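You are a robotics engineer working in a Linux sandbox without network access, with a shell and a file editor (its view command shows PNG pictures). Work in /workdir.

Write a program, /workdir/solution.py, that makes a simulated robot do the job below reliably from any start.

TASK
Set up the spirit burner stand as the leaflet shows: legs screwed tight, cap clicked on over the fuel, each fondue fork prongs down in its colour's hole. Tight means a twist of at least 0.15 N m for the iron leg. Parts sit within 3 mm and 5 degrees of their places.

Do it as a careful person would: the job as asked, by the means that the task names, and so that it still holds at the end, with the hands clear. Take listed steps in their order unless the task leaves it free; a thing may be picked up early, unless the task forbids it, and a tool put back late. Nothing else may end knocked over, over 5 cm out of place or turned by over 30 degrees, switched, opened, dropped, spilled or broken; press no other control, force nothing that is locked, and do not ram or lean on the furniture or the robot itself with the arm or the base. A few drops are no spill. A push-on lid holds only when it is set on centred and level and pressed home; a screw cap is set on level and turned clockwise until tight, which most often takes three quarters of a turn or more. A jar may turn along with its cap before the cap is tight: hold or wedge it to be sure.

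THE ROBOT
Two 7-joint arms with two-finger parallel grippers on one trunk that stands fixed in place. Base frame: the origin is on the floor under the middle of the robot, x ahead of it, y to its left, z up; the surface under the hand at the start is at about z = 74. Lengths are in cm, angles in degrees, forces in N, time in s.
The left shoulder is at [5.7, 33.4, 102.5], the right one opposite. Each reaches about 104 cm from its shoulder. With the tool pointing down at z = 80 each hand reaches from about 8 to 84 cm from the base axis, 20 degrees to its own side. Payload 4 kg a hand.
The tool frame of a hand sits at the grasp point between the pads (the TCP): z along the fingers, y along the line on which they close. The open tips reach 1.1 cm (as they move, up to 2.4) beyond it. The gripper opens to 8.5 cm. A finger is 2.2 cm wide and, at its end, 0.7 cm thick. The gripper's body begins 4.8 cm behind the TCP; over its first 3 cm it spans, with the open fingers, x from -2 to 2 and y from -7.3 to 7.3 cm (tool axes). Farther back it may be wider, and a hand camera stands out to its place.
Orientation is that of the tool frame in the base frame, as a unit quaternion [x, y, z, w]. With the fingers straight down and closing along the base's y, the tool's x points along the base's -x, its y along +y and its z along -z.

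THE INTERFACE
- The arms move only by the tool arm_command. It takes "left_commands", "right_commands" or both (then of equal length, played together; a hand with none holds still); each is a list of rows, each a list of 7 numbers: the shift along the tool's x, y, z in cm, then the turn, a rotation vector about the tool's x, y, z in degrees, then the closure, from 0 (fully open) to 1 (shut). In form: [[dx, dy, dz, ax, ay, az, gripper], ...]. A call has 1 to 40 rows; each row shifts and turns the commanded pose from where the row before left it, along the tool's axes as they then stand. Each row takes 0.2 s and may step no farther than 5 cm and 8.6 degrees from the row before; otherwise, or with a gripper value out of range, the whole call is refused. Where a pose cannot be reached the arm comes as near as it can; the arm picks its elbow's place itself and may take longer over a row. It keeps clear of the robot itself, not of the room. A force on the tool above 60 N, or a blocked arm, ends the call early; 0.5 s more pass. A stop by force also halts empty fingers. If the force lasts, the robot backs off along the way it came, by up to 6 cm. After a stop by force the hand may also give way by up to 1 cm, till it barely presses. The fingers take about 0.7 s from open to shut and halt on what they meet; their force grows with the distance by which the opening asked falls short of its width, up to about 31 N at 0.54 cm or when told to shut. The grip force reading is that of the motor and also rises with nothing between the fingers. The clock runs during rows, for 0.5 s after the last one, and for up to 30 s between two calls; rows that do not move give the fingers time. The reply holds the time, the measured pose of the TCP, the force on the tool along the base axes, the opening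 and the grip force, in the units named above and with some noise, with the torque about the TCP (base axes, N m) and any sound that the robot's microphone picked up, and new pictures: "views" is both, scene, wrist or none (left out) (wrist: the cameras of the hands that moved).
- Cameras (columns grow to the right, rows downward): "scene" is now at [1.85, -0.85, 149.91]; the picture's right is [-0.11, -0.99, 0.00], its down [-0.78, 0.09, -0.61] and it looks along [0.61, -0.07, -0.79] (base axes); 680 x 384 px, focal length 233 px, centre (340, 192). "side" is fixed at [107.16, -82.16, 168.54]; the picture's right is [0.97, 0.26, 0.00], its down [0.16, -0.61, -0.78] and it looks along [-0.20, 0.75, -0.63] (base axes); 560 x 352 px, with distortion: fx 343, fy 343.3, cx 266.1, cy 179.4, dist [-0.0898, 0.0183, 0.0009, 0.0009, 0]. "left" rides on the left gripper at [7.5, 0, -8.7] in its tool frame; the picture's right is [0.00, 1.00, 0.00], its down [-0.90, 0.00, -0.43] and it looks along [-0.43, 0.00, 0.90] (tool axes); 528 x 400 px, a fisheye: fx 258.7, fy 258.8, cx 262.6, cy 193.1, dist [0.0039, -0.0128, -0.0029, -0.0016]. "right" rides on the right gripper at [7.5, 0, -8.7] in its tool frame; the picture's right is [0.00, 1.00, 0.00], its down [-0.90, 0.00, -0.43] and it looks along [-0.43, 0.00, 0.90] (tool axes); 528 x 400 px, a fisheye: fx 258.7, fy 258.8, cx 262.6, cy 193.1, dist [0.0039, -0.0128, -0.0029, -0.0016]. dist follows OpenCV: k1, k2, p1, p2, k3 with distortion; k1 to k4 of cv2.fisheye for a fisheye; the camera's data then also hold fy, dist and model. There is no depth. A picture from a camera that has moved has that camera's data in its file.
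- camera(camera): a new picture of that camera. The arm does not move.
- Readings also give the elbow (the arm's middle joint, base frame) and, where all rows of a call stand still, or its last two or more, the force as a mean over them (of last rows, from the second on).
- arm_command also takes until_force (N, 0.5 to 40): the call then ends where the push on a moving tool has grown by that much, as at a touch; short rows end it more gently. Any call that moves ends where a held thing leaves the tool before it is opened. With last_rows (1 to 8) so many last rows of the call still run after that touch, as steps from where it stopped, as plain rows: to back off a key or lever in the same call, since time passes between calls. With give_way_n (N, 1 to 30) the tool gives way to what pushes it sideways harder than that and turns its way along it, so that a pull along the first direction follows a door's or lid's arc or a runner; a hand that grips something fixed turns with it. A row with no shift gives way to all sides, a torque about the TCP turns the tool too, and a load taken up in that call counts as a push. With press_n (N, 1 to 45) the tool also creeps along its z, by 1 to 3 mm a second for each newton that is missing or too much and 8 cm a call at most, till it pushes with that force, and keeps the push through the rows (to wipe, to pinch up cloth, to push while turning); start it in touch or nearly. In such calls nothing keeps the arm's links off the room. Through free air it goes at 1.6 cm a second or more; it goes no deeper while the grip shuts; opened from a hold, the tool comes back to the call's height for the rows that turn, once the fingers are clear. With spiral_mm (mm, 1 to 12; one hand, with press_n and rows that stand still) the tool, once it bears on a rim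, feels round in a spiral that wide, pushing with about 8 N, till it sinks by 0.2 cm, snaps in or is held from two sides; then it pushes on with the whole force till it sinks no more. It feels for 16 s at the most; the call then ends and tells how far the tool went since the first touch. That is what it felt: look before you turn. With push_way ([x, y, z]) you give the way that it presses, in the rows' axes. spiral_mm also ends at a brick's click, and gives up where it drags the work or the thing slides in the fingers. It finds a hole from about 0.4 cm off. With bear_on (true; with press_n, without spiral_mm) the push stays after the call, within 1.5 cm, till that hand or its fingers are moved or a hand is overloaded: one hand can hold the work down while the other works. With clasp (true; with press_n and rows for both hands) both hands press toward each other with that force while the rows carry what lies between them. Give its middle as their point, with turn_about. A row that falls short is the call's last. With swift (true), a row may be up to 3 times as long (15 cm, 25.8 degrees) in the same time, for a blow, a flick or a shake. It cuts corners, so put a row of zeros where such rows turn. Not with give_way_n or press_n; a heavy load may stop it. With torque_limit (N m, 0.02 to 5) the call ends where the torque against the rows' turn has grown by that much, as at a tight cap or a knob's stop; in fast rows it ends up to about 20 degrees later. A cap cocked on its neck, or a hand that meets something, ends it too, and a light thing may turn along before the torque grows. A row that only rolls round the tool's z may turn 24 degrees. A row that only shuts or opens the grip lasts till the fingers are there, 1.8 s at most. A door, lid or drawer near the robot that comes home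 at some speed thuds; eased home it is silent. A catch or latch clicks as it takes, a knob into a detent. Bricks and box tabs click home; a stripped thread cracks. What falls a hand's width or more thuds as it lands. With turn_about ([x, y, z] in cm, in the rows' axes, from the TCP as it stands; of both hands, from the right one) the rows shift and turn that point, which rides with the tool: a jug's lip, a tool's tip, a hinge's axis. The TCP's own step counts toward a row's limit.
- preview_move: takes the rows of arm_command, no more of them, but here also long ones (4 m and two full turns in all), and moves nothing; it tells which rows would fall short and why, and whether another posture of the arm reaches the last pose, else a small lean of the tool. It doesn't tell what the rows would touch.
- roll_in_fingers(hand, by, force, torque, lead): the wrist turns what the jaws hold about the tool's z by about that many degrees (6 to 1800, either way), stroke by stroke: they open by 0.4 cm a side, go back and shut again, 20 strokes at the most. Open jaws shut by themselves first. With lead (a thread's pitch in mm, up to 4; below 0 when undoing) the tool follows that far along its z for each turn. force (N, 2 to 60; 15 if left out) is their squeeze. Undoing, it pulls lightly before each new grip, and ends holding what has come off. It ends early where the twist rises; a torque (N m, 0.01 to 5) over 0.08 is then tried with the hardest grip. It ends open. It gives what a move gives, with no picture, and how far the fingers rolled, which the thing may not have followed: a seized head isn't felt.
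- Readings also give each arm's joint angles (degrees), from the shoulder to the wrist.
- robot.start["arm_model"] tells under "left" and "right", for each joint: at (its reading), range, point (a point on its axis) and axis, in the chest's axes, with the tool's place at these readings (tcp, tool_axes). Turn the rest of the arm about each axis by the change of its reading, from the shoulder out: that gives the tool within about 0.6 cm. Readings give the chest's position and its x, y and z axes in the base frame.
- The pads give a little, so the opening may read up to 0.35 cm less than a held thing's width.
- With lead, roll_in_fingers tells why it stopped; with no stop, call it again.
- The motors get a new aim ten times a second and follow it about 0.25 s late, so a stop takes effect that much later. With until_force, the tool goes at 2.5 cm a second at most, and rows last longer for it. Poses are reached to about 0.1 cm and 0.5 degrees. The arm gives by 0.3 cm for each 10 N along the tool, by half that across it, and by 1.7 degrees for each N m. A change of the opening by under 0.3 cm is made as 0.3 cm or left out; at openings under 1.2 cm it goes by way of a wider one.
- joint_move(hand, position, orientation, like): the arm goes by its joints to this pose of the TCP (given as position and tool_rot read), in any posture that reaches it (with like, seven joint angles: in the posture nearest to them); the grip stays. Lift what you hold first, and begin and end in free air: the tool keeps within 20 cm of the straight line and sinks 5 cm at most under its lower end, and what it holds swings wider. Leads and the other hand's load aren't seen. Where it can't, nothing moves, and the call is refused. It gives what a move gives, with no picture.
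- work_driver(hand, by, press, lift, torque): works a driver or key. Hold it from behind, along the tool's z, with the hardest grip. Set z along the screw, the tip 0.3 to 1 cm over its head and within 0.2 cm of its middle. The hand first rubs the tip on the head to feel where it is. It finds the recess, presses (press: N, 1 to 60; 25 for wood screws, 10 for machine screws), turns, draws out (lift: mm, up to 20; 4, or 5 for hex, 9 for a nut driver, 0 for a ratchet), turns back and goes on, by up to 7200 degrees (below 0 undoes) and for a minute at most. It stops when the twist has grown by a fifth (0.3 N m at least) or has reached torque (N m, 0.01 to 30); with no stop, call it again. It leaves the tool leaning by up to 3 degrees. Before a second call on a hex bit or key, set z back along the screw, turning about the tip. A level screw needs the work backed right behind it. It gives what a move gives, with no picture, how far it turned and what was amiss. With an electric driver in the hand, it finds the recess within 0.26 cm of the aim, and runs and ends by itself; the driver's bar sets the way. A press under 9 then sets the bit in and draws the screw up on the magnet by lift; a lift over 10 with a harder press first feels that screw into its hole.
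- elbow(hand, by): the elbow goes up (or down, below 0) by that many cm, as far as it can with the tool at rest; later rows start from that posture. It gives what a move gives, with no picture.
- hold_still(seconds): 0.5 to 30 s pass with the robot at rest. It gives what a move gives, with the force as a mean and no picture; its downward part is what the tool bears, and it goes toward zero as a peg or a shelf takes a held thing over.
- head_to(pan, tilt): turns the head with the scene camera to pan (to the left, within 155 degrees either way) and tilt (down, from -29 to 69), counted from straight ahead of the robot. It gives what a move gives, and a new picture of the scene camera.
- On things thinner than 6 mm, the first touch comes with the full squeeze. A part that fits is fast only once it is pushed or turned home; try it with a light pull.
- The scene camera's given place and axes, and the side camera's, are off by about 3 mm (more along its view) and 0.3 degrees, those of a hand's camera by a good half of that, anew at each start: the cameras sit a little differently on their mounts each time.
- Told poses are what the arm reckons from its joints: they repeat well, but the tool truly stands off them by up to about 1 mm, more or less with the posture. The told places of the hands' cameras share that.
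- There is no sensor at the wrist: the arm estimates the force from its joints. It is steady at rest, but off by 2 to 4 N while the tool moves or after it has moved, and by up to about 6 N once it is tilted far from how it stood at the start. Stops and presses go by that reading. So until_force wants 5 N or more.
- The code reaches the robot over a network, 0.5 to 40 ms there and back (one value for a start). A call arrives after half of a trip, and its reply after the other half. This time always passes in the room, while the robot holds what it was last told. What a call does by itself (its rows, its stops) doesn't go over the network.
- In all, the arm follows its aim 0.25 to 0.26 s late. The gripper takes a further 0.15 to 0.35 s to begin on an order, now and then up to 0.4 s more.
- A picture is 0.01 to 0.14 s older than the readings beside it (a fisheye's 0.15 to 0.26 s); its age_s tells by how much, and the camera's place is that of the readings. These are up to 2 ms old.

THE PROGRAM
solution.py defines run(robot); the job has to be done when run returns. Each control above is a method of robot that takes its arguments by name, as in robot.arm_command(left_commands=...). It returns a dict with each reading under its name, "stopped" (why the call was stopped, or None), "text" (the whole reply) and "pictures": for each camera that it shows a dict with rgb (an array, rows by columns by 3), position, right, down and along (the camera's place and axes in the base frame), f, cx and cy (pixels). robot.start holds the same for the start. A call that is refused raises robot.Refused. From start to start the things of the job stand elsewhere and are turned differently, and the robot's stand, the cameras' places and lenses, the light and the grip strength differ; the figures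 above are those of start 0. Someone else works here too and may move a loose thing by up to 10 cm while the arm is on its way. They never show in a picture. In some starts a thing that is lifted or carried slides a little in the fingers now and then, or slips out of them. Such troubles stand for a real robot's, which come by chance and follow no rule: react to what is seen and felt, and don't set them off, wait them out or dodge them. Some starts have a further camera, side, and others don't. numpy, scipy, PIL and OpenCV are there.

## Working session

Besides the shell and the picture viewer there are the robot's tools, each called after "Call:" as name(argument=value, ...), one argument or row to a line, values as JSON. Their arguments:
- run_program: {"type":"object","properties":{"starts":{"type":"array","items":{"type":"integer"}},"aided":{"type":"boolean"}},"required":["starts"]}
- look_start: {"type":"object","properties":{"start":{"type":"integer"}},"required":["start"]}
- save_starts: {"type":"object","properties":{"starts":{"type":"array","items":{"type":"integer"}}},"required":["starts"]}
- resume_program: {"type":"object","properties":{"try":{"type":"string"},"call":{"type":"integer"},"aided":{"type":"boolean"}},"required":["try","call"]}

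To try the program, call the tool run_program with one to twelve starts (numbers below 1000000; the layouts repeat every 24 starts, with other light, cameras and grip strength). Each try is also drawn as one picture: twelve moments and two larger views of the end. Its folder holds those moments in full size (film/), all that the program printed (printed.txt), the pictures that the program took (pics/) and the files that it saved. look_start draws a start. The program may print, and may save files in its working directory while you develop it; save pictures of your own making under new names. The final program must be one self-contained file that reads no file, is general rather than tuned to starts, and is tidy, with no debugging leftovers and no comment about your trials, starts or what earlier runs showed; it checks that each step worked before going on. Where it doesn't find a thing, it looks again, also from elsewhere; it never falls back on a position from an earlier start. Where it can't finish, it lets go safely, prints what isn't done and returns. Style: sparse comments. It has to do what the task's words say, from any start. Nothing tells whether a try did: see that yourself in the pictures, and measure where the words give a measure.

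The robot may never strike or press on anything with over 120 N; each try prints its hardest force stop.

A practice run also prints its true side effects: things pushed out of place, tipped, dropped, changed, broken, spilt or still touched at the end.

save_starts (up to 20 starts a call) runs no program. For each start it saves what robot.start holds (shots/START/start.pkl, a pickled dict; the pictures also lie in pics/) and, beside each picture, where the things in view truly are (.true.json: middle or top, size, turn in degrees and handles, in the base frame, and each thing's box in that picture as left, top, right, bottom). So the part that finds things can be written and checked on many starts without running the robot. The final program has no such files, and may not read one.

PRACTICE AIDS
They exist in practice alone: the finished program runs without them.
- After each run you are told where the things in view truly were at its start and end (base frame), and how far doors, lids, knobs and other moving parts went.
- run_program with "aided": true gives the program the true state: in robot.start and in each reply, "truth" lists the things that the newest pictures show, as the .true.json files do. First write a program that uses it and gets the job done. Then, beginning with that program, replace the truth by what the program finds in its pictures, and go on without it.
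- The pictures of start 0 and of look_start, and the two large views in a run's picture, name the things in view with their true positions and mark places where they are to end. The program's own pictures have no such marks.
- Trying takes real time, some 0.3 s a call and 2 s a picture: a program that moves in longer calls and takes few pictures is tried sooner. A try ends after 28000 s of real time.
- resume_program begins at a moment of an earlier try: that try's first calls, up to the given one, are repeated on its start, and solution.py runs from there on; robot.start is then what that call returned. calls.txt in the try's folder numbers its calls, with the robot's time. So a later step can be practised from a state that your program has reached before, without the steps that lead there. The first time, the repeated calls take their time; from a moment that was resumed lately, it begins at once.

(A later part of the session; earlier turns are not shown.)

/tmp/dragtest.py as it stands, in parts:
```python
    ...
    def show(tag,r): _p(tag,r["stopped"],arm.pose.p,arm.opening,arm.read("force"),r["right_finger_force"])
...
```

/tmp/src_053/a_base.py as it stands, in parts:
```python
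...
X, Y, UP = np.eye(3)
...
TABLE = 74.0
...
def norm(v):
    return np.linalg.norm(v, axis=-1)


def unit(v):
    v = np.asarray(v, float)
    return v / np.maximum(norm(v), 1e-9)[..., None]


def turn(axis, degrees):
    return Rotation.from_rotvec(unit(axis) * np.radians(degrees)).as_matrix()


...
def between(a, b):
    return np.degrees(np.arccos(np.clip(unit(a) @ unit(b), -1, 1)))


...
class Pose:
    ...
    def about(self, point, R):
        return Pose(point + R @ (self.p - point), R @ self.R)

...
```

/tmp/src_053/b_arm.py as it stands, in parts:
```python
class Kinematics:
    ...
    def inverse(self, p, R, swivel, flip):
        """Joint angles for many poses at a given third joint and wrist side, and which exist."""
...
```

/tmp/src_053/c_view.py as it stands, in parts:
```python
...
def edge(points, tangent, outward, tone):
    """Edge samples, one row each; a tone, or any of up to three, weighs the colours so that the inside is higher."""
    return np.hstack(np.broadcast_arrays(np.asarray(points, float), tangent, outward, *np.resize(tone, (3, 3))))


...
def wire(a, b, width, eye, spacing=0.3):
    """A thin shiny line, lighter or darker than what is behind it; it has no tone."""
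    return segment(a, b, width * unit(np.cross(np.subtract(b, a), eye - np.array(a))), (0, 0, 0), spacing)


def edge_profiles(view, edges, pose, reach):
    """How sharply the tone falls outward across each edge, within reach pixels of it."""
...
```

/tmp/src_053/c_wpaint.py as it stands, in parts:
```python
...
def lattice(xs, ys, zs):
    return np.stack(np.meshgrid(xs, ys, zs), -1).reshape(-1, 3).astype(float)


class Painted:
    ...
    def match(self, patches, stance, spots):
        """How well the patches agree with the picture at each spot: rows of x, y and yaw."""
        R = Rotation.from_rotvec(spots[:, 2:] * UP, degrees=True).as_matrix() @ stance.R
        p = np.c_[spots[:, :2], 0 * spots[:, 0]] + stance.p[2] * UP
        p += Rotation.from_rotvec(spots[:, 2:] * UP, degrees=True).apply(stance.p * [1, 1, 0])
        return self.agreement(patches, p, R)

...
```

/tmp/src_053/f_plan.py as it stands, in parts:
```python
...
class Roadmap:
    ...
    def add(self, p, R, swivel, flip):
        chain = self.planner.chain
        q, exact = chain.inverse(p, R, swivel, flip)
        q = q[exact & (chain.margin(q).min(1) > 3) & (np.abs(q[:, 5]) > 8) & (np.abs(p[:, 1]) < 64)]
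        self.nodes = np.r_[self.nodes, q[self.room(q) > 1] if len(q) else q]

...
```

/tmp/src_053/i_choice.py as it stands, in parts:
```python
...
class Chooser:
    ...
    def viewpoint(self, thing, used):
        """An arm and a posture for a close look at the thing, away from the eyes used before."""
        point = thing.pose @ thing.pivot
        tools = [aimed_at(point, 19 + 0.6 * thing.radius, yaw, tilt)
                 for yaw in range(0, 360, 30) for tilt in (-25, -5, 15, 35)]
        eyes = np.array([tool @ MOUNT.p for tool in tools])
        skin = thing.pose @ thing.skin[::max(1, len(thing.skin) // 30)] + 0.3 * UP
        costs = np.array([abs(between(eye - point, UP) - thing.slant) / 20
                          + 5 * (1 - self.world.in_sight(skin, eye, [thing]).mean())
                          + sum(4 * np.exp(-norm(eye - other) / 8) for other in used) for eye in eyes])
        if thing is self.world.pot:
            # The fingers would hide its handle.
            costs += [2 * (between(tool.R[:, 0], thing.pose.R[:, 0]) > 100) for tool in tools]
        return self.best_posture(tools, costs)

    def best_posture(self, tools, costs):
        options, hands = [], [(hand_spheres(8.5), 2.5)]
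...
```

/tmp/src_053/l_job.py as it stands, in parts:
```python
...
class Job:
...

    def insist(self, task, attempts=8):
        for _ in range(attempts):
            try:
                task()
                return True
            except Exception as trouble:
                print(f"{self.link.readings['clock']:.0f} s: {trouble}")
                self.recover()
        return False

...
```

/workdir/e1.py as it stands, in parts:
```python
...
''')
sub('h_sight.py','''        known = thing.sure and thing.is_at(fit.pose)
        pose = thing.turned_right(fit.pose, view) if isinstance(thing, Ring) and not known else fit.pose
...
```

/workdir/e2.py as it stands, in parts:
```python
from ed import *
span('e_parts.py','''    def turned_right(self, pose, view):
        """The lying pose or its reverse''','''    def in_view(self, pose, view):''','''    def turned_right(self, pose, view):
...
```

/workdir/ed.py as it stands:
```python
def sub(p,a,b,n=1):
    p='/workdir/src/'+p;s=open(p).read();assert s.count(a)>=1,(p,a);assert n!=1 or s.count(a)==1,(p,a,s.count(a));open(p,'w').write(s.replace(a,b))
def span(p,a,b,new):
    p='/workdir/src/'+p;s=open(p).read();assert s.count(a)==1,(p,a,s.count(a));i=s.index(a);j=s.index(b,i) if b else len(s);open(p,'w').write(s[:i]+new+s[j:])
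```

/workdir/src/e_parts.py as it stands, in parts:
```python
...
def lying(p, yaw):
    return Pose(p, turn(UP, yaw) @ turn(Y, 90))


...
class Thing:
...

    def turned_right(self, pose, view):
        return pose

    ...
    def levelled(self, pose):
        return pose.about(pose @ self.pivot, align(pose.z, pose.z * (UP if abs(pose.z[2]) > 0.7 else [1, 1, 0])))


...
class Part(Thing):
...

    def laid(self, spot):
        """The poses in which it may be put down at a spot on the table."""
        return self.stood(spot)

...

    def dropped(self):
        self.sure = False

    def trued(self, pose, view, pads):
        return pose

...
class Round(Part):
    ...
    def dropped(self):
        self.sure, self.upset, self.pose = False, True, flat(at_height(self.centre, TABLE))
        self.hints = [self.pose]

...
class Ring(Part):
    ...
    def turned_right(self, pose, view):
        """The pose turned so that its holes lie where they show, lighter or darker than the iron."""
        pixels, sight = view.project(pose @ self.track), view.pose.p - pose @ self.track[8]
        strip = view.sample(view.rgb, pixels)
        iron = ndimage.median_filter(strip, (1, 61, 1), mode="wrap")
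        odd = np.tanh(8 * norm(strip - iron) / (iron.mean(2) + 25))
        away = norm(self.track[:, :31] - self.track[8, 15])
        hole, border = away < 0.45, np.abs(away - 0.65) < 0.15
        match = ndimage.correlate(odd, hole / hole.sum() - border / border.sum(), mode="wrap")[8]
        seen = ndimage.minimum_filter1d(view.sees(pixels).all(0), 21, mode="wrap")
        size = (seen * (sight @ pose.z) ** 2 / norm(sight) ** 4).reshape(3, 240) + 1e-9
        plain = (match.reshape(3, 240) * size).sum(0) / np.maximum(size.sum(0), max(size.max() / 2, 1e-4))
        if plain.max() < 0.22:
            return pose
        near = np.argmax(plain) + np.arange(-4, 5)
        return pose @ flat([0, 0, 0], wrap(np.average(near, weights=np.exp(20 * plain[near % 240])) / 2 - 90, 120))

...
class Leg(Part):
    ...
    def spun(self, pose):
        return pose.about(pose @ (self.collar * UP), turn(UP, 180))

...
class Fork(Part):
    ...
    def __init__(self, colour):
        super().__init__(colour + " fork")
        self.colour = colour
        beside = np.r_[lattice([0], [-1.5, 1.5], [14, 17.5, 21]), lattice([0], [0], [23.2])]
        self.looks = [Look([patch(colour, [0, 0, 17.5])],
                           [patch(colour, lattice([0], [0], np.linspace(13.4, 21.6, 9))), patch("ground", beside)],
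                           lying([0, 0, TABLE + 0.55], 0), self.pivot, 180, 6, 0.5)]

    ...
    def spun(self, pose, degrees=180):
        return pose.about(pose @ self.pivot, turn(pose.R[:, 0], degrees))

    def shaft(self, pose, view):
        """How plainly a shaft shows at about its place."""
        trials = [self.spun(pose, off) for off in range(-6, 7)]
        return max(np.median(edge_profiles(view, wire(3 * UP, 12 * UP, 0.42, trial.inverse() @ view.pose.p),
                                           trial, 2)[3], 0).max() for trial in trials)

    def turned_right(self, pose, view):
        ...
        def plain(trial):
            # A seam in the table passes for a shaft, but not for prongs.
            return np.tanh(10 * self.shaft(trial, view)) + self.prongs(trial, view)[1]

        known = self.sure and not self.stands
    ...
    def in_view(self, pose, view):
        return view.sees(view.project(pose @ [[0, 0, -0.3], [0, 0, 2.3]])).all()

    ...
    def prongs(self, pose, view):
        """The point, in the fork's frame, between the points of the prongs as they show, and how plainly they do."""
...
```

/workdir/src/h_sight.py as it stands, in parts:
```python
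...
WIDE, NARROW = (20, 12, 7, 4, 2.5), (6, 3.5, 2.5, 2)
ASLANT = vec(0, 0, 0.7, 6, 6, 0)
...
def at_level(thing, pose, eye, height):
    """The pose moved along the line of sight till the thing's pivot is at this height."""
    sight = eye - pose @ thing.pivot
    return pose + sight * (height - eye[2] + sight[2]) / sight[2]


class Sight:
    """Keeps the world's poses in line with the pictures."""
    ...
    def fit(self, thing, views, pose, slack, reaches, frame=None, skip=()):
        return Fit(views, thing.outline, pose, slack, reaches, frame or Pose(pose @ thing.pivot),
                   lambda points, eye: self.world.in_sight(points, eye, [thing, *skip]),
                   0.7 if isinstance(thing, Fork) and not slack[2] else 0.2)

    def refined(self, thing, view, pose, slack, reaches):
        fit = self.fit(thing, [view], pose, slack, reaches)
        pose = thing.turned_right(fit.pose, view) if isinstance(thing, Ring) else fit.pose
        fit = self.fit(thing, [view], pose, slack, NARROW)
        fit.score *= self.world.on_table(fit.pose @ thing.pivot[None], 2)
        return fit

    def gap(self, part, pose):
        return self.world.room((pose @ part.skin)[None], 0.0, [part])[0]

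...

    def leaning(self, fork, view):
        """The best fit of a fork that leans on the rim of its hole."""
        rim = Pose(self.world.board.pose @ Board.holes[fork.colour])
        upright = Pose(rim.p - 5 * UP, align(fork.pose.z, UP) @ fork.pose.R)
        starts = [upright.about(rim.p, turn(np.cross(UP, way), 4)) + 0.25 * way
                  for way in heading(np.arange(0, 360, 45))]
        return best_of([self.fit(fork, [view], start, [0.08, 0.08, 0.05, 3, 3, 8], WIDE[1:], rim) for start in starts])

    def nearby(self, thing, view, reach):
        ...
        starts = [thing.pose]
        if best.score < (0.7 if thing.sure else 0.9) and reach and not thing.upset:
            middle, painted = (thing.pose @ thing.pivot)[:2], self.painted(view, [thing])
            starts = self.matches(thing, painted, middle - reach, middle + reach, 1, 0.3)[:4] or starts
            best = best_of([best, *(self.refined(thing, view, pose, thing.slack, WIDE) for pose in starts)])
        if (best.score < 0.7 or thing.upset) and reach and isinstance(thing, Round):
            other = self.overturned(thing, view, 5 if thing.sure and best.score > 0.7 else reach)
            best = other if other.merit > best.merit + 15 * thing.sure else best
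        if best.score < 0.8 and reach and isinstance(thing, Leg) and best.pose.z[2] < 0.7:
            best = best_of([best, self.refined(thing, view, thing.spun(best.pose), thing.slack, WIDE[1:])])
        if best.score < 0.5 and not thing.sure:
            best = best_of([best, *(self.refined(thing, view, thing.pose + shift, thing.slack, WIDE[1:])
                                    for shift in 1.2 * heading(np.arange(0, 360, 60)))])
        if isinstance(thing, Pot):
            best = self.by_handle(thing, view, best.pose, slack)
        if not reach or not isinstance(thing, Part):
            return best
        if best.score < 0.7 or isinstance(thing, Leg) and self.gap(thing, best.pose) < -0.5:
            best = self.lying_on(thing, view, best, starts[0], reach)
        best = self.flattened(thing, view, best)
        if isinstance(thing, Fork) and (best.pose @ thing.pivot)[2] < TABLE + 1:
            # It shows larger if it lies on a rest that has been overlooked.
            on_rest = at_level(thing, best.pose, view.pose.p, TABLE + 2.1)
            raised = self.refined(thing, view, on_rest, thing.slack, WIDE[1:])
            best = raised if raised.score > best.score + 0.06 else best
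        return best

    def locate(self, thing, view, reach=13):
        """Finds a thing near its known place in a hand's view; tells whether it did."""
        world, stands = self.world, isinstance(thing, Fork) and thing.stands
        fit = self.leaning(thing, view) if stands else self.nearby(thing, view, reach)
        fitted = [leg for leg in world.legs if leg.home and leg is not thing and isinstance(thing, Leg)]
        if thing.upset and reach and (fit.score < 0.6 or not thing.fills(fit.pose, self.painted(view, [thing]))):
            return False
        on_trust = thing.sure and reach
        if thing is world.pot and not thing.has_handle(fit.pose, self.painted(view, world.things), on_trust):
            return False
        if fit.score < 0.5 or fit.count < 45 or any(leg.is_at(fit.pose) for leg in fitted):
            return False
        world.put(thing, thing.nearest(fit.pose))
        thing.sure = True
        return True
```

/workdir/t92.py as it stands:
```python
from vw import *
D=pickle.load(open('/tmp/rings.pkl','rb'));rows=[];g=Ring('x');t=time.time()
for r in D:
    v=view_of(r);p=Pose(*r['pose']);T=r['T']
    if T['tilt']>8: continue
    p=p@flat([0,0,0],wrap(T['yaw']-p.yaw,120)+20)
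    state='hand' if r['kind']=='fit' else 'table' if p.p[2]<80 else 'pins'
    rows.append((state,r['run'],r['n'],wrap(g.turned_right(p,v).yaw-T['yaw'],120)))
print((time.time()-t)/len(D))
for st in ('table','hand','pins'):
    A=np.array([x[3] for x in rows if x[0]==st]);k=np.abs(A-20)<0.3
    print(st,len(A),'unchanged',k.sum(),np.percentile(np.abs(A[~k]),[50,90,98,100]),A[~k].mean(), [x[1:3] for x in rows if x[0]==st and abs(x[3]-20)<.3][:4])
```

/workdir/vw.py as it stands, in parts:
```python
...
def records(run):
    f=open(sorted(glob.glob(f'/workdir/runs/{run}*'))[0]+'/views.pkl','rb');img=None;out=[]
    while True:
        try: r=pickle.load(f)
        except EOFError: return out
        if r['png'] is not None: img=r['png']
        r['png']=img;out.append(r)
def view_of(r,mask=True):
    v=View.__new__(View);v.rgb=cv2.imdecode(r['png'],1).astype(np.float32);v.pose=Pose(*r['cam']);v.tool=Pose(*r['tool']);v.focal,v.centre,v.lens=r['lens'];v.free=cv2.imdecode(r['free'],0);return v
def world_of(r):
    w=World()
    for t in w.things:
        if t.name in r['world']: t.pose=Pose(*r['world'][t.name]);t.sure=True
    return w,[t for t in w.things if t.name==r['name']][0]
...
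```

```bash
cd /workdir && cat src/j_finder.py src/g_arm.py
```

```text
class Finder:
    """Moves the head and the hands so as to see things."""

    def __init__(self, link, world, arms, sight, chooser):
        self.link, self.world, self.arms, self.sight, self.chooser = link, world, arms, sight, chooser

    def head_view(self, pan=0, tilt=52):
        for arm in self.arms:
            arm.park()
        self.link.call("head_to", pan=pan, tilt=tilt)
        return View(self.link.call("camera", camera="scene")["pictures"]["scene"])

    def view_from(self, arm, joints):
        arm.other.park()
        if arm.opening < 8.45:
            arm.grip(8.5)
        arm.travel(joints)
        return arm.look()

    def inspect(self, thing, looks=2, reach=13):
        """Looks at the thing's place from close by; tells whether it is there."""
        used = []
        for _ in range(looks):
            arm, joints = self.chooser.viewpoint(thing, used)
            if arm is None:
                break
            view = self.view_from(arm, joints)
            used.append(view.pose.p)
            if self.sight.locate(thing, view, reach):
                return True
        return False

    def wide_views(self):
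        """Views of the table, first by the head and then by the hands."""
        for pan, tilt in ((0, 52), (25, 48), (-25, 48)):
            yield self.head_view(pan, tilt)
        for x, y in ((50, 42), (78, 38), (78, 0), (52, 0), (50, -42), (78, -38)):
            tools = [aimed_at(vec(x, y, TABLE), 42, yaw, tilt) for yaw in range(0, 360, 30) for tilt in (-25, -5, 15)]
            arm, joints = self.chooser.best_posture(tools, [between(tool.R @ MOUNT.z, -UP) / 15 for tool in tools])
            if arm is not None:
                yield self.view_from(arm, joints)

    def confirm(self, thing):
        """Checks the thing's supposed places one after the other."""
        guesses = ([thing.pose] if thing.pose is not None else []) + thing.hints
        thing.hints = []
        for guess in guesses:
            self.world.put(thing, guess)
            if self.inspect(thing):
                return True
            thing.refuted.append(guess)
        thing.pose = None
        return False

    def seek(self, thing):
        """Looks all over the table for a thing; tells whether it is found."""
        for least in (0.55, 0.4):
            thing.refuted = []
            for view in self.wide_views():
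                self.sight.survey(view, [thing], least)
                if self.confirm(thing):
                    return True
        return False

    def find(self, thing):
        if not (thing.sure or self.confirm(thing) or self.seek(thing)):
            raise Failed(f"the {thing.name} is nowhere to be seen")

    def find_leaflet(self):
        """Looks with the hands too unless the head sees it plainly; takes the sighting that the views bear out best."""
        leaflet, views, found = self.world.leaflet, [], []
        for view in self.wide_views():
            views.append(view)
            found.append(self.sight.leaflet_in(view))
            if found[-1][0] > PLAIN and view.tool is None:
                break
        scores = [score * self.sight.fit(leaflet, views, pose, leaflet.slack, NARROW).score for score, pose in found]
        leaflet.pose = found[np.argmax(scores)][1]

    def refresh(self):
        """Looks over the table, closely at whatever is not where it was, and everywhere for what is missing."""
        view = self.head_view()
        score, pose = self.sight.leaflet_in(view)
        if score > PLAIN:
            self.world.leaflet.pose = pose
        self.sight.survey(view)
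        unsure = [thing for thing in self.world.known([self.world.leaflet, self.world.rest]) if not thing.sure]
        for thing in sorted(unsure, key=lambda thing: thing.centre[1]):
            self.confirm(thing)
        for thing in [self.world.board, *self.world.parts]:
            if thing.pose is None:
                self.seek(thing)


class Slipped(Failed):
    pass


class Link:
    """The robot, with its newest readings."""

    def __init__(self, robot):
        self.robot, self.readings, self.sounds = robot, dict(robot.start), []

    def call(self, control, **arguments):
        try:
            reply = getattr(self.robot, control)(**arguments)
        except self.robot.Refused as refusal:
            raise Failed(f"{control} was refused: {refusal}") from None
        self.readings.update(reply)
        if reply.get("heard"):
            self.sounds.append(str(reply["heard"]))
        return reply


GRIPPER_LINES = np.array([
    ((0.7, -4.26, 1.04), (-0.4, -4.26, 1.04), Y), ((-1.01, -4.26, 0.16), (-1.02, -4.26, -2.05), Y),
    ((0.86, -5.48, -0.26), (0.78, -5.54, -1.92), -Y), ((1.27, -7.28, -4.52), (1.23, -7.09, -6.33), -Y),
    ((1.93, -2.75, -5.18), (1.97, -2.27, -5.74), Y), ((1.92, -3.51, -6.04), (1.9, -2.88, -6.79), -Y),
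    ((-1.08, -6.04, -5.06), (-1.1, -5.87, -6.39), Y), ((1.36, -1.31, -5.07), (1.36, -0.79, -5.07), UP),
    ((1.35, -0.53, -5.12), (1.39, -0.13, -5.25), UP)])
GRIPPER_EDGES = np.concatenate([segment(a, b, outward, DARK, norm(a - b) / 5.5)
                                for a, b, outward in np.r_[GRIPPER_LINES, GRIPPER_LINES * [1, -1, 1]]])


class Arm:
    def __init__(self, hand, link, world):
        start = link.readings
        chest = Pose(start["chest position"], np.array(start["chest axes"]).T)
        self.hand, self.link, self.world = hand, link, world
        self.planner = Planner(hand, Kinematics(start["arm_model"][hand], chest), world)
        self.other, self.load = None, None
        self.closure = 1 - min(self.opening / 8.5, 1)
        self.mount, self.own_views = MOUNT, []
        self.rng = np.random.default_rng(1)

    def read(self, name):
        return np.array(self.link.readings[f"{self.hand}_{name}"], float)

    @property
    def pose(self):
        return Pose(self.read("position"), Rotation.from_quat(self.read("tool_rot")).as_matrix())

    @property
    def joints(self):
        return self.read("joint angles")

    @property
    def opening(self):
        return float(self.read("opening"))

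    @property
    def is_parked(self):
        return joint_distance(self.joints, self.planner.parked) < 15

    def spheres(self, joints=None):
        points, radii, _, _ = self.planner.links((self.joints if joints is None else joints)[None])
        return np.c_[points[0], radii]

    def call(self, control, **arguments):
        reply = self.link.call(control, **arguments)
        if self.load and not self.load.fast:
            part = self.load.part
            if self.opening < 0.6 * self.load.hold.width - 0.1:
                self.load = None
                part.dropped()
                raise Slipped(f"the {part.name} slipped out of the fingers")
            part.pose = self.pose @ self.load.in_tool
        return reply

    def rows(self, rows, **options):
        rows = [[*map(float, row), float(self.closure)] for row in rows]
        for first in range(0, len(rows), 40):
            reply = self.call("arm_command", **{f"{self.hand}_commands": rows[first:first + 40]}, **options)
            if reply["stopped"]:
                break
        return reply

    def line(self, goal, step=2.0, **options):
        """Moves straight; tells whether it was stopped on the way."""
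        start = self.pose
        twist, shift = start.twist_to(goal), goal.p - start.p
        count = int(max(norm(shift) / step, norm(twist) / 6)) + 1
        rows = [[*start.toward(goal, i / count).R.T @ shift / count, *twist / count] for i in range(count)]
        return bool(self.rows(rows, **options)["stopped"])

    def settle(self, goal):
        """Works off what the last move left over; tells whether the tool bears on something."""
        free = self.read("force")
        for _ in range(4):
            if norm(goal.p - self.pose.p) < 0.025 and norm(self.pose.twist_to(goal)) < 0.15:
                break
            self.line(goal)
            if norm(self.read("force") - free) > 9:
                return True
        return False

    def grip(self, opening):
        self.closure = float(np.clip(1 - opening / 8.5, 0, 1))
        self.rows(np.zeros((2, 6)))

    def release(self, opening):
        self.load = None
        self.grip(opening)

    def travel(self, goal, planned=()):
        """Goes to these joint angles by a free way; where a swing fails, by another."""
        for attempt in range(4):
            if joint_distance(self.joints, goal) < 0.3:
                return
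            roadmap = Roadmap(self.planner, self.joints, goal, self.opening, self.load, self.other.spheres())
            way, planned = roadmap.route(self.rng, planned), ()
            try:
                if not way:
                    raise Failed(f"the {self.hand} arm finds no free way")
                for stop in way:
                    for q in np.linspace(self.joints, stop, attempt + 2)[1:]:
                        self.swing(q)
                return
            except Failed as trouble:
                if isinstance(trouble, Slipped) or attempt == 3:
                    raise

    def swing(self, q):
        pose = self.planner.pose(q)
        reply = self.call("joint_move", hand=self.hand, position=pose.p.tolist(), like=q.tolist(),
                          orientation=Rotation.from_matrix(pose.R).as_quat().tolist())
        if reply["stopped"]:
            raise Failed(f"the {self.hand} arm was stopped: {reply['stopped']}")

    def park(self):
        if not self.is_parked:
            self.travel(self.planner.parked)

    def look(self):
        self.call("hold_still", seconds=0.5)
        picture = self.call("camera", camera=self.hand)["pictures"][self.hand]
        if self.opening > 8.45 and len(self.own_views) < 8:
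            self.calibrate(picture)
        return View(picture, self.mount, self.opening)

    def calibrate(self, picture):
        """Finds how the camera sits on the hand from the open gripper's outline."""
        view = View(picture)
        view.pose = MOUNT
        self.own_views.append(view)
        slack = [0.25, 0.25, 0.3, 0.2, 0.2, 0.2]
        fit = Fit(self.own_views, lambda eye: GRIPPER_EDGES, HERE, slack, (18, 10, 5, 3, 2), HERE)
        if fit.score > 0.5:
            self.mount = fit.pose.inverse() @ MOUNT
```

```bash
cd /workdir && cat > e3.py <<'E'
from ed import *
span('h_sight.py','''        if isinstance(thing, Fork) and (best.pose @ thing.pivot)[2] < TABLE + 1:
''','''    def locate(self''','''        return self.bedded(thing, view, best) if isinstance(thing, Fork) else best

''')
sub('h_sight.py','''    def leaning(self, fork, view):''','''    def bedded(self, fork, view, best):
        """A fork may lie on a rest that has been overlooked or, once it has fallen, with its shaft on an edge."""
        def lying_at(height, slant):
            pose = at_level(fork, fork.levelled(best.pose), view.pose.p, TABLE + height)
            pose = pose.about(pose @ fork.pivot, turn(unit(np.cross(UP, pose.z)), slant))
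            return self.refined(fork, view, pose, fork.slack + ASLANT / 4 * bool(slant), WIDE[1:])

        if (best.pose @ fork.pivot)[2] < TABLE + 1:
            best = max(best, lying_at(2.1, 0), key=lambda fit: fit.score + 0.06 * (fit is best))
        if fork.has_fallen and best.score < 0.85 and self.gap(fork, best.pose) < 1.5:
            fits = [lying_at(1.2, slant) for slant in (3, 6, 9)]
            best = max(best, *fits, key=lambda fit: fit.score - 0.05 * (fit is best))
        return best

    def leaning(self, fork, view):''')
sub('e_parts.py','''        self.colour = colour
''','''        self.colour, self.has_fallen = colour, False
''')
sub('e_parts.py','''    def laid(self, spot):
        return [lying(spot + 0.55''','''    def dropped(self):
        self.sure, self.has_fallen = False, True

    def laid(self, spot):
        return [lying(spot + 0.55''')
sub('l_job.py','attempts=8','attempts=14')
E
python e3.py; cat > t96.py <<'E'
from vw import *
for run,name,a,b in (('053_start184','blue fork',750,940),('052_start177','fork',0,9999)):
  R=records(run);seen=set();last={}
  for r in R:
    if name in r['name'] and 'rest' not in r['name'] and r['kind']=='locate' and a<=r['n']<=b and r['n'] not in seen:
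        seen.add(r['n']);w,f=world_of(r);S=Sight(w);f.has_fallen=True
        p=Pose(*r['pose'])
        if p.z[2]>.5: continue
        if r['n'] in (864,927): f.sure=False
        v=view_of(r);T=[t for t in r['truth'] if f.colour+' dip' in t['name']][0]
        ok=S.locate(f,v);q=f.pose
        z=T['centre'][2]+6.5*np.cos(np.radians(T['tilt']))
        if run[2]=='3' or abs((q@f.pivot)[2]-z)>0.3: print(r['n'],ok,'true z %.2f t%d'%(z,T['tilt']),f"z{(q@f.pivot)[2]:.2f} t{between(q.z,UP):.0f} off {norm((q@(11*UP)-T['centre'])[:2]):.1f}")
E
python t96.py
```

```text
754 True true z 75.33 t95 z74.55 t90 off 0.3
759 True true z 75.33 t95 z76.55 t90 off 0.3
771 True true z 75.33 t95 z76.55 t90 off 0.2
774 True true z 75.33 t95 z76.55 t90 off 0.3
777 True true z 75.33 t95 z76.86 t104 off 0.8
794 True true z 75.01 t97 z74.55 t90 off 0.3
800 True true z 75.01 t97 z75.02 t97 off 0.2
803 True true z 75.01 t97 z74.97 t98 off 0.6
815 True true z 75.01 t97 z75.18 t99 off 1.8
818 True true z 75.01 t97 z75.08 t96 off 0.2
830 True true z 75.01 t97 z74.94 t99 off 0.2
833 True true z 75.01 t97 z74.96 t99 off 0.2
836 True true z 75.01 t97 z74.97 t96 off 0.1
864 True true z 74.50 t90 z74.55 t90 off 13.0
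869 True true z 74.50 t90 z74.55 t90 off 13.0
872 True true z 74.50 t90 z74.55 t90 off 13.0
875 True true z 74.50 t90 z74.55 t90 off 12.9
898 True true z 74.50 t90 z74.55 t90 off 13.0
903 True true z 74.50 t90 z74.55 t90 off 13.1
906 True true z 74.50 t90 z74.55 t90 off 13.1
909 True true z 74.50 t90 z74.55 t90 off 13.1
927 True true z 74.50 t90 z74.55 t90 off 13.0
932 True true z 74.50 t90 z74.55 t90 off 13.1
935 True true z 74.50 t90 z74.55 t90 off 13.0
938 True true z 74.50 t90 z74.55 t90 off 13.0
718 True true z 76.10 t90 z75.58 t94 off 0.2
```

```bash
cd /workdir && cat > e4.py <<'E'
from ed import *
sub('h_sight.py','''        if best.score < 0.8 and reach and isinstance(thing, Leg) and best.pose.z[2] < 0.7:
''','''        if isinstance(thing, Fork) and not thing.sure:
            best = self.refined(thing, view, thing.turned_right(best.pose, view), slack, WIDE[2:])
        if best.score < 0.8 and reach and isinstance(thing, Leg) and best.pose.z[2] < 0.7:
''')
E
python e4.py; python t96.py | sed -n '14p;22p'; cat > t97.py <<'E'
from vw import *
bad=0;n=0
for d in sorted(glob.glob('runs/05[23]*')):
    R=records(d[5:]);seen=set()
    for r in R:
        if 'fork' in r['name'] and 'rest' not in r['name'] and r['kind']=='locate' and r['name'] not in seen and r.get('truth'):
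            seen.add(r['name']);w,f=world_of(r);S=Sight(w);p=Pose(*r['pose']);v=view_of(r)
            T=[t for t in r['truth'] if f.colour+' dip' in t['name']]
            if not T: continue
            for flip in (0,1):
                f.pose=f.spun(p) if flip else p;f.sure=False
                ok=S.locate(f,v);off=norm(f.pose@(11*UP)-T[0]['centre']);n+=1
                if not ok or off>1: print(d[5:],r['n'],f.name,flip,ok,round(off,1),round(r['score'],2))
print(n)
E
python t97.py
```

```text
864 True true z 74.50 t90 z74.55 t90 off 0.1
927 True true z 74.50 t90 z74.55 t90 off 0.0
052_start170 49 red fork 0 True 13.0 0.88
052_start170 49 red fork 1 True 13.0 0.88
192
```

```bash
cd /workdir && python - <<'E'
from vw import *
R=records('052_start170');r=[r for r in R if r['n']==49 and r['name']=='red fork'][0];w,f=world_of(r);v=view_of(r);p=Pose(*r['pose']);q=f.spun(p)
T=[t for t in r['truth'] if 'red dip' in t['name']][0];print(norm(p@(11*UP)-T['centre']))
print(f.shaft(p,v),f.shaft(q,v),f.prongs(p,v),f.prongs(q,v),f.in_view(p,v),f.in_view(q,v))
cv2.imwrite('v/a.png',show(v,[p@lattice([0],[0],[0,3,6,9]),q@lattice([0],[0],[0,3,6,9])],3,1.0))
E
grep "red fork" runs/052_start170/log.txt | head -8 | cut -c1-150
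```

```text
0.05942617450610041
0.004246743145905319 0.002290497828142695 (array([0.   , 0.   , 0.051]), np.float32(0.0)) (array([0.   , 0.01 , 0.134]), np.float32(0.17364436)) False True
[22s c22] survey unsure: [('board', [64.0, -1.0]), ('burner cup', [48.0, 2.0]), ('fuel tin', [45.0, 25.0]), ('burner cap', [58.0, 42.0]), ('leg 1', [8
[66s c49]   locate red fork True 0.88/139 at [74.74 16.25 76.1 ] by [-1.18 -0.28  0.  ] 0.5deg
[1082s c552] grasp red fork left cost 7.2 tilt 0 to [49.   -4.   74.55]
[1096s c558]   locate red fork True 0.82/153 at [74.7  16.36 76.1 ] by [-0.04  0.11 -0.  ] 0.1deg
[1099s c561]   locate red fork True 0.85/149 at [74.64 16.35 76.1 ] by [-0.05 -0.01 -0.  ] 0.3deg
[1102s c564]   locate red fork True 0.79/134 at [74.66 16.33 76.1 ] by [ 0.02 -0.02 -0.  ] 0.4deg
[1109s c572]     fit red fork hand 0.76/96 [-0.09  0.02 -0.  ] 0.0deg
[1109s c572]     fit red fork hand 0.73/96 [-0.1   0.03 -0.05] 0.2deg
```

View /workdir/v/a.png

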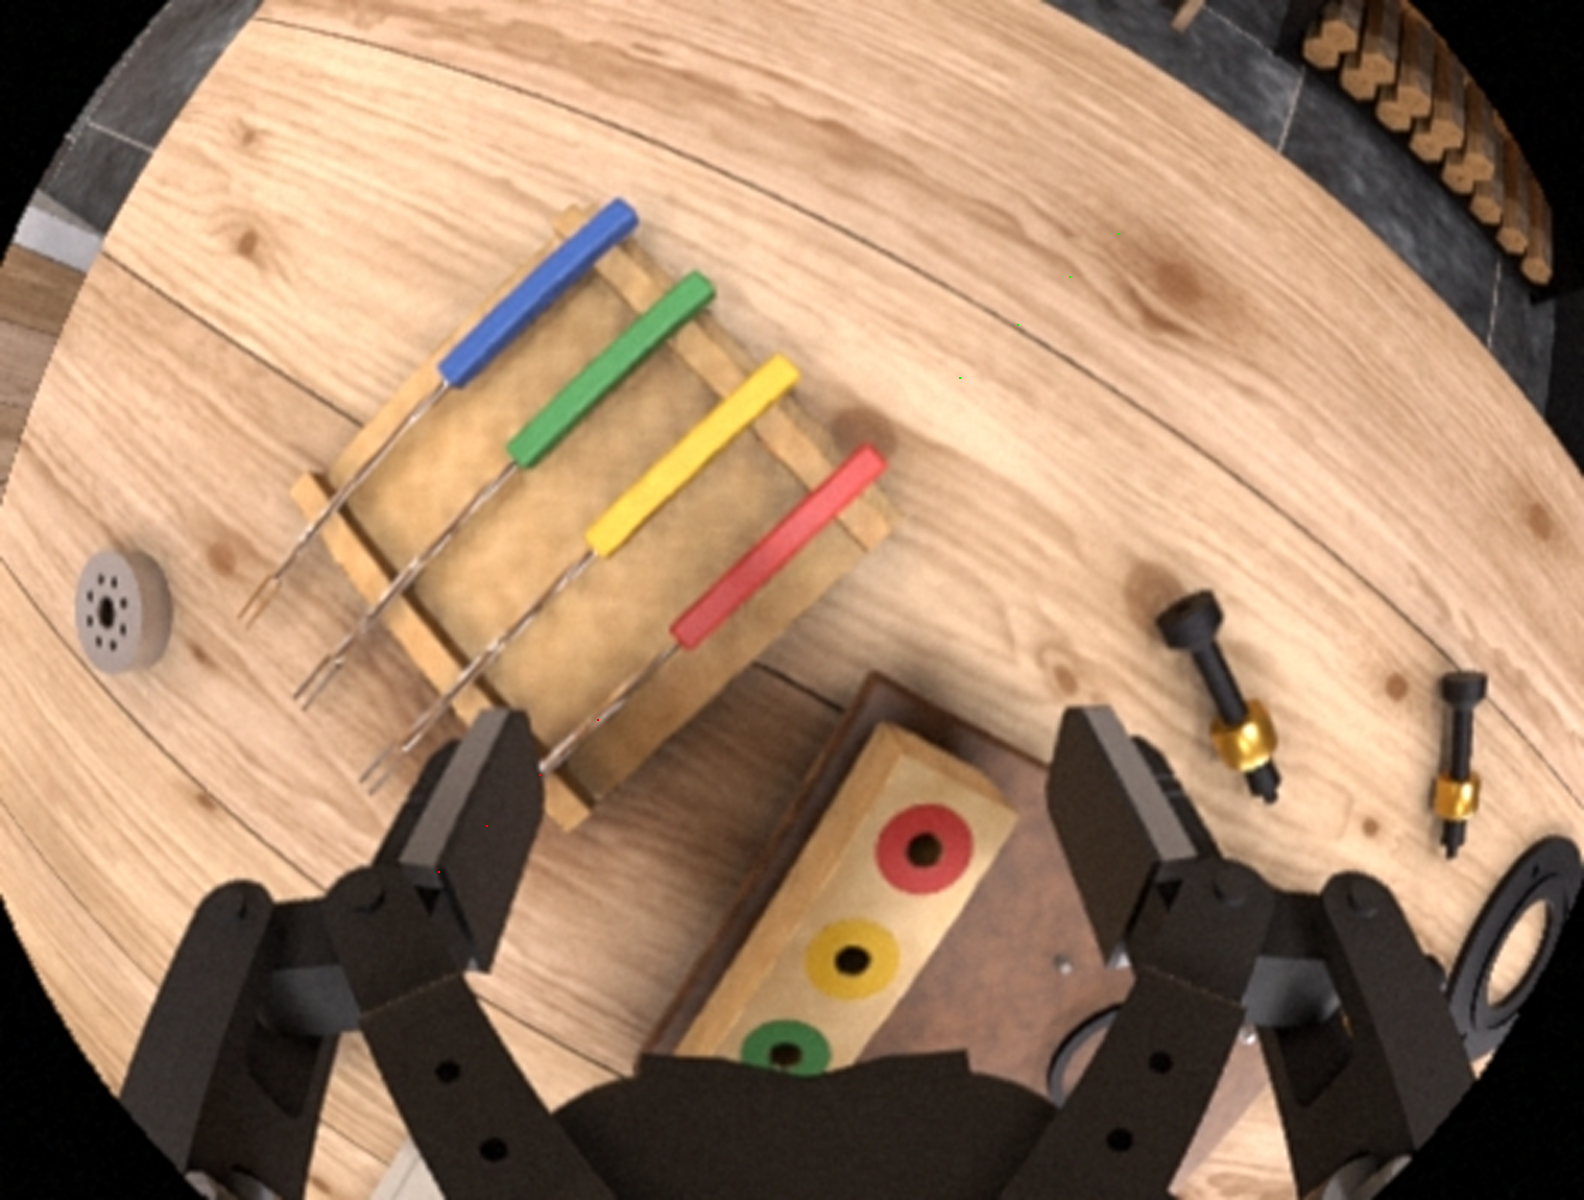

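```bash
cd /workdir && cat > e5.py <<'E'
from ed import *
span('e_parts.py','''        trials = [self.spun(pose, off) for off in range(-6, 7)]
''','''    def turned_right(self, pose, view):
        """The lying''','''        def along(trial):
            line = wire(3 * UP, 12 * UP, 0.42, trial.inverse() @ view.pose.p)
            *_, fall, seen = edge_profiles(view, line, trial, 2)
            return np.median(fall[seen], 0).max() if seen.sum() > 9 else 0

        return max(along(self.spun(pose, off)) for off in range(-6, 7))

''')
sub('e_parts.py','''np.tanh(10 * self.shaft(trial, view)) + self.prongs(trial, view)[1]
''','''np.tanh(10 * self.shaft(trial, view)) + max(self.prongs(trial, view)[1], 0.25)
''')
sub('i_choice.py','''        return self.best_posture(tools, costs)

    def best_posture''','''        if isinstance(thing, Fork) and not thing.stands:
            # Across the picture it shows whichever way it points.
            costs += [2 * abs(tool.R[:, 0] @ thing.pose.z) for tool in tools]
        return self.best_posture(tools, costs)

    def best_posture''')
E
python e5.py; python t96.py | sed -n '14p;22p'; python t97.py; sed -i 's/runs\/05\[23\]/runs\/04*start1[0-9]?/' t97.py; timeout 400 python t97.py
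```

```text
864 True true z 74.50 t90 z74.55 t90 off 0.1
927 True true z 74.50 t90 z74.55 t90 off 0.0
192
040_start126 61 yellow fork 0 False 73.5 0.18
040_start126 61 yellow fork 1 False 82.7 0.18
16
```

```bash
cd /workdir && cat > e6.py <<'E'
from ed import *
span('e_parts.py','''        size = (seen * (sight''','''        if plain.max() < 0.22''','''        size = (seen * (sight @ pose.z) ** 2 / norm(sight) ** 4).reshape(3, 240)
        plain = (match.reshape(3, 240) * size).sum(0) / np.maximum(size.sum(0), size.max() / 2 + 1e-9)
''')
E
python e6.py; python t92.py | cut -c1-110; awk 'length>120' src/*.py; ./mk.sh
```

```text
0.04643849959740272
table 130 unchanged 0 [0.285 0.566 0.805 1.519] 0.04014015781286488 []
hand 172 unchanged 36 [0.312 0.737 1.024 1.142] 0.1575458157972392 [('052_start171', 553), ('052_start171', 55
pins 23 unchanged 0 [0.313 0.542 0.604 0.645] 0.046948383765069004 []
```

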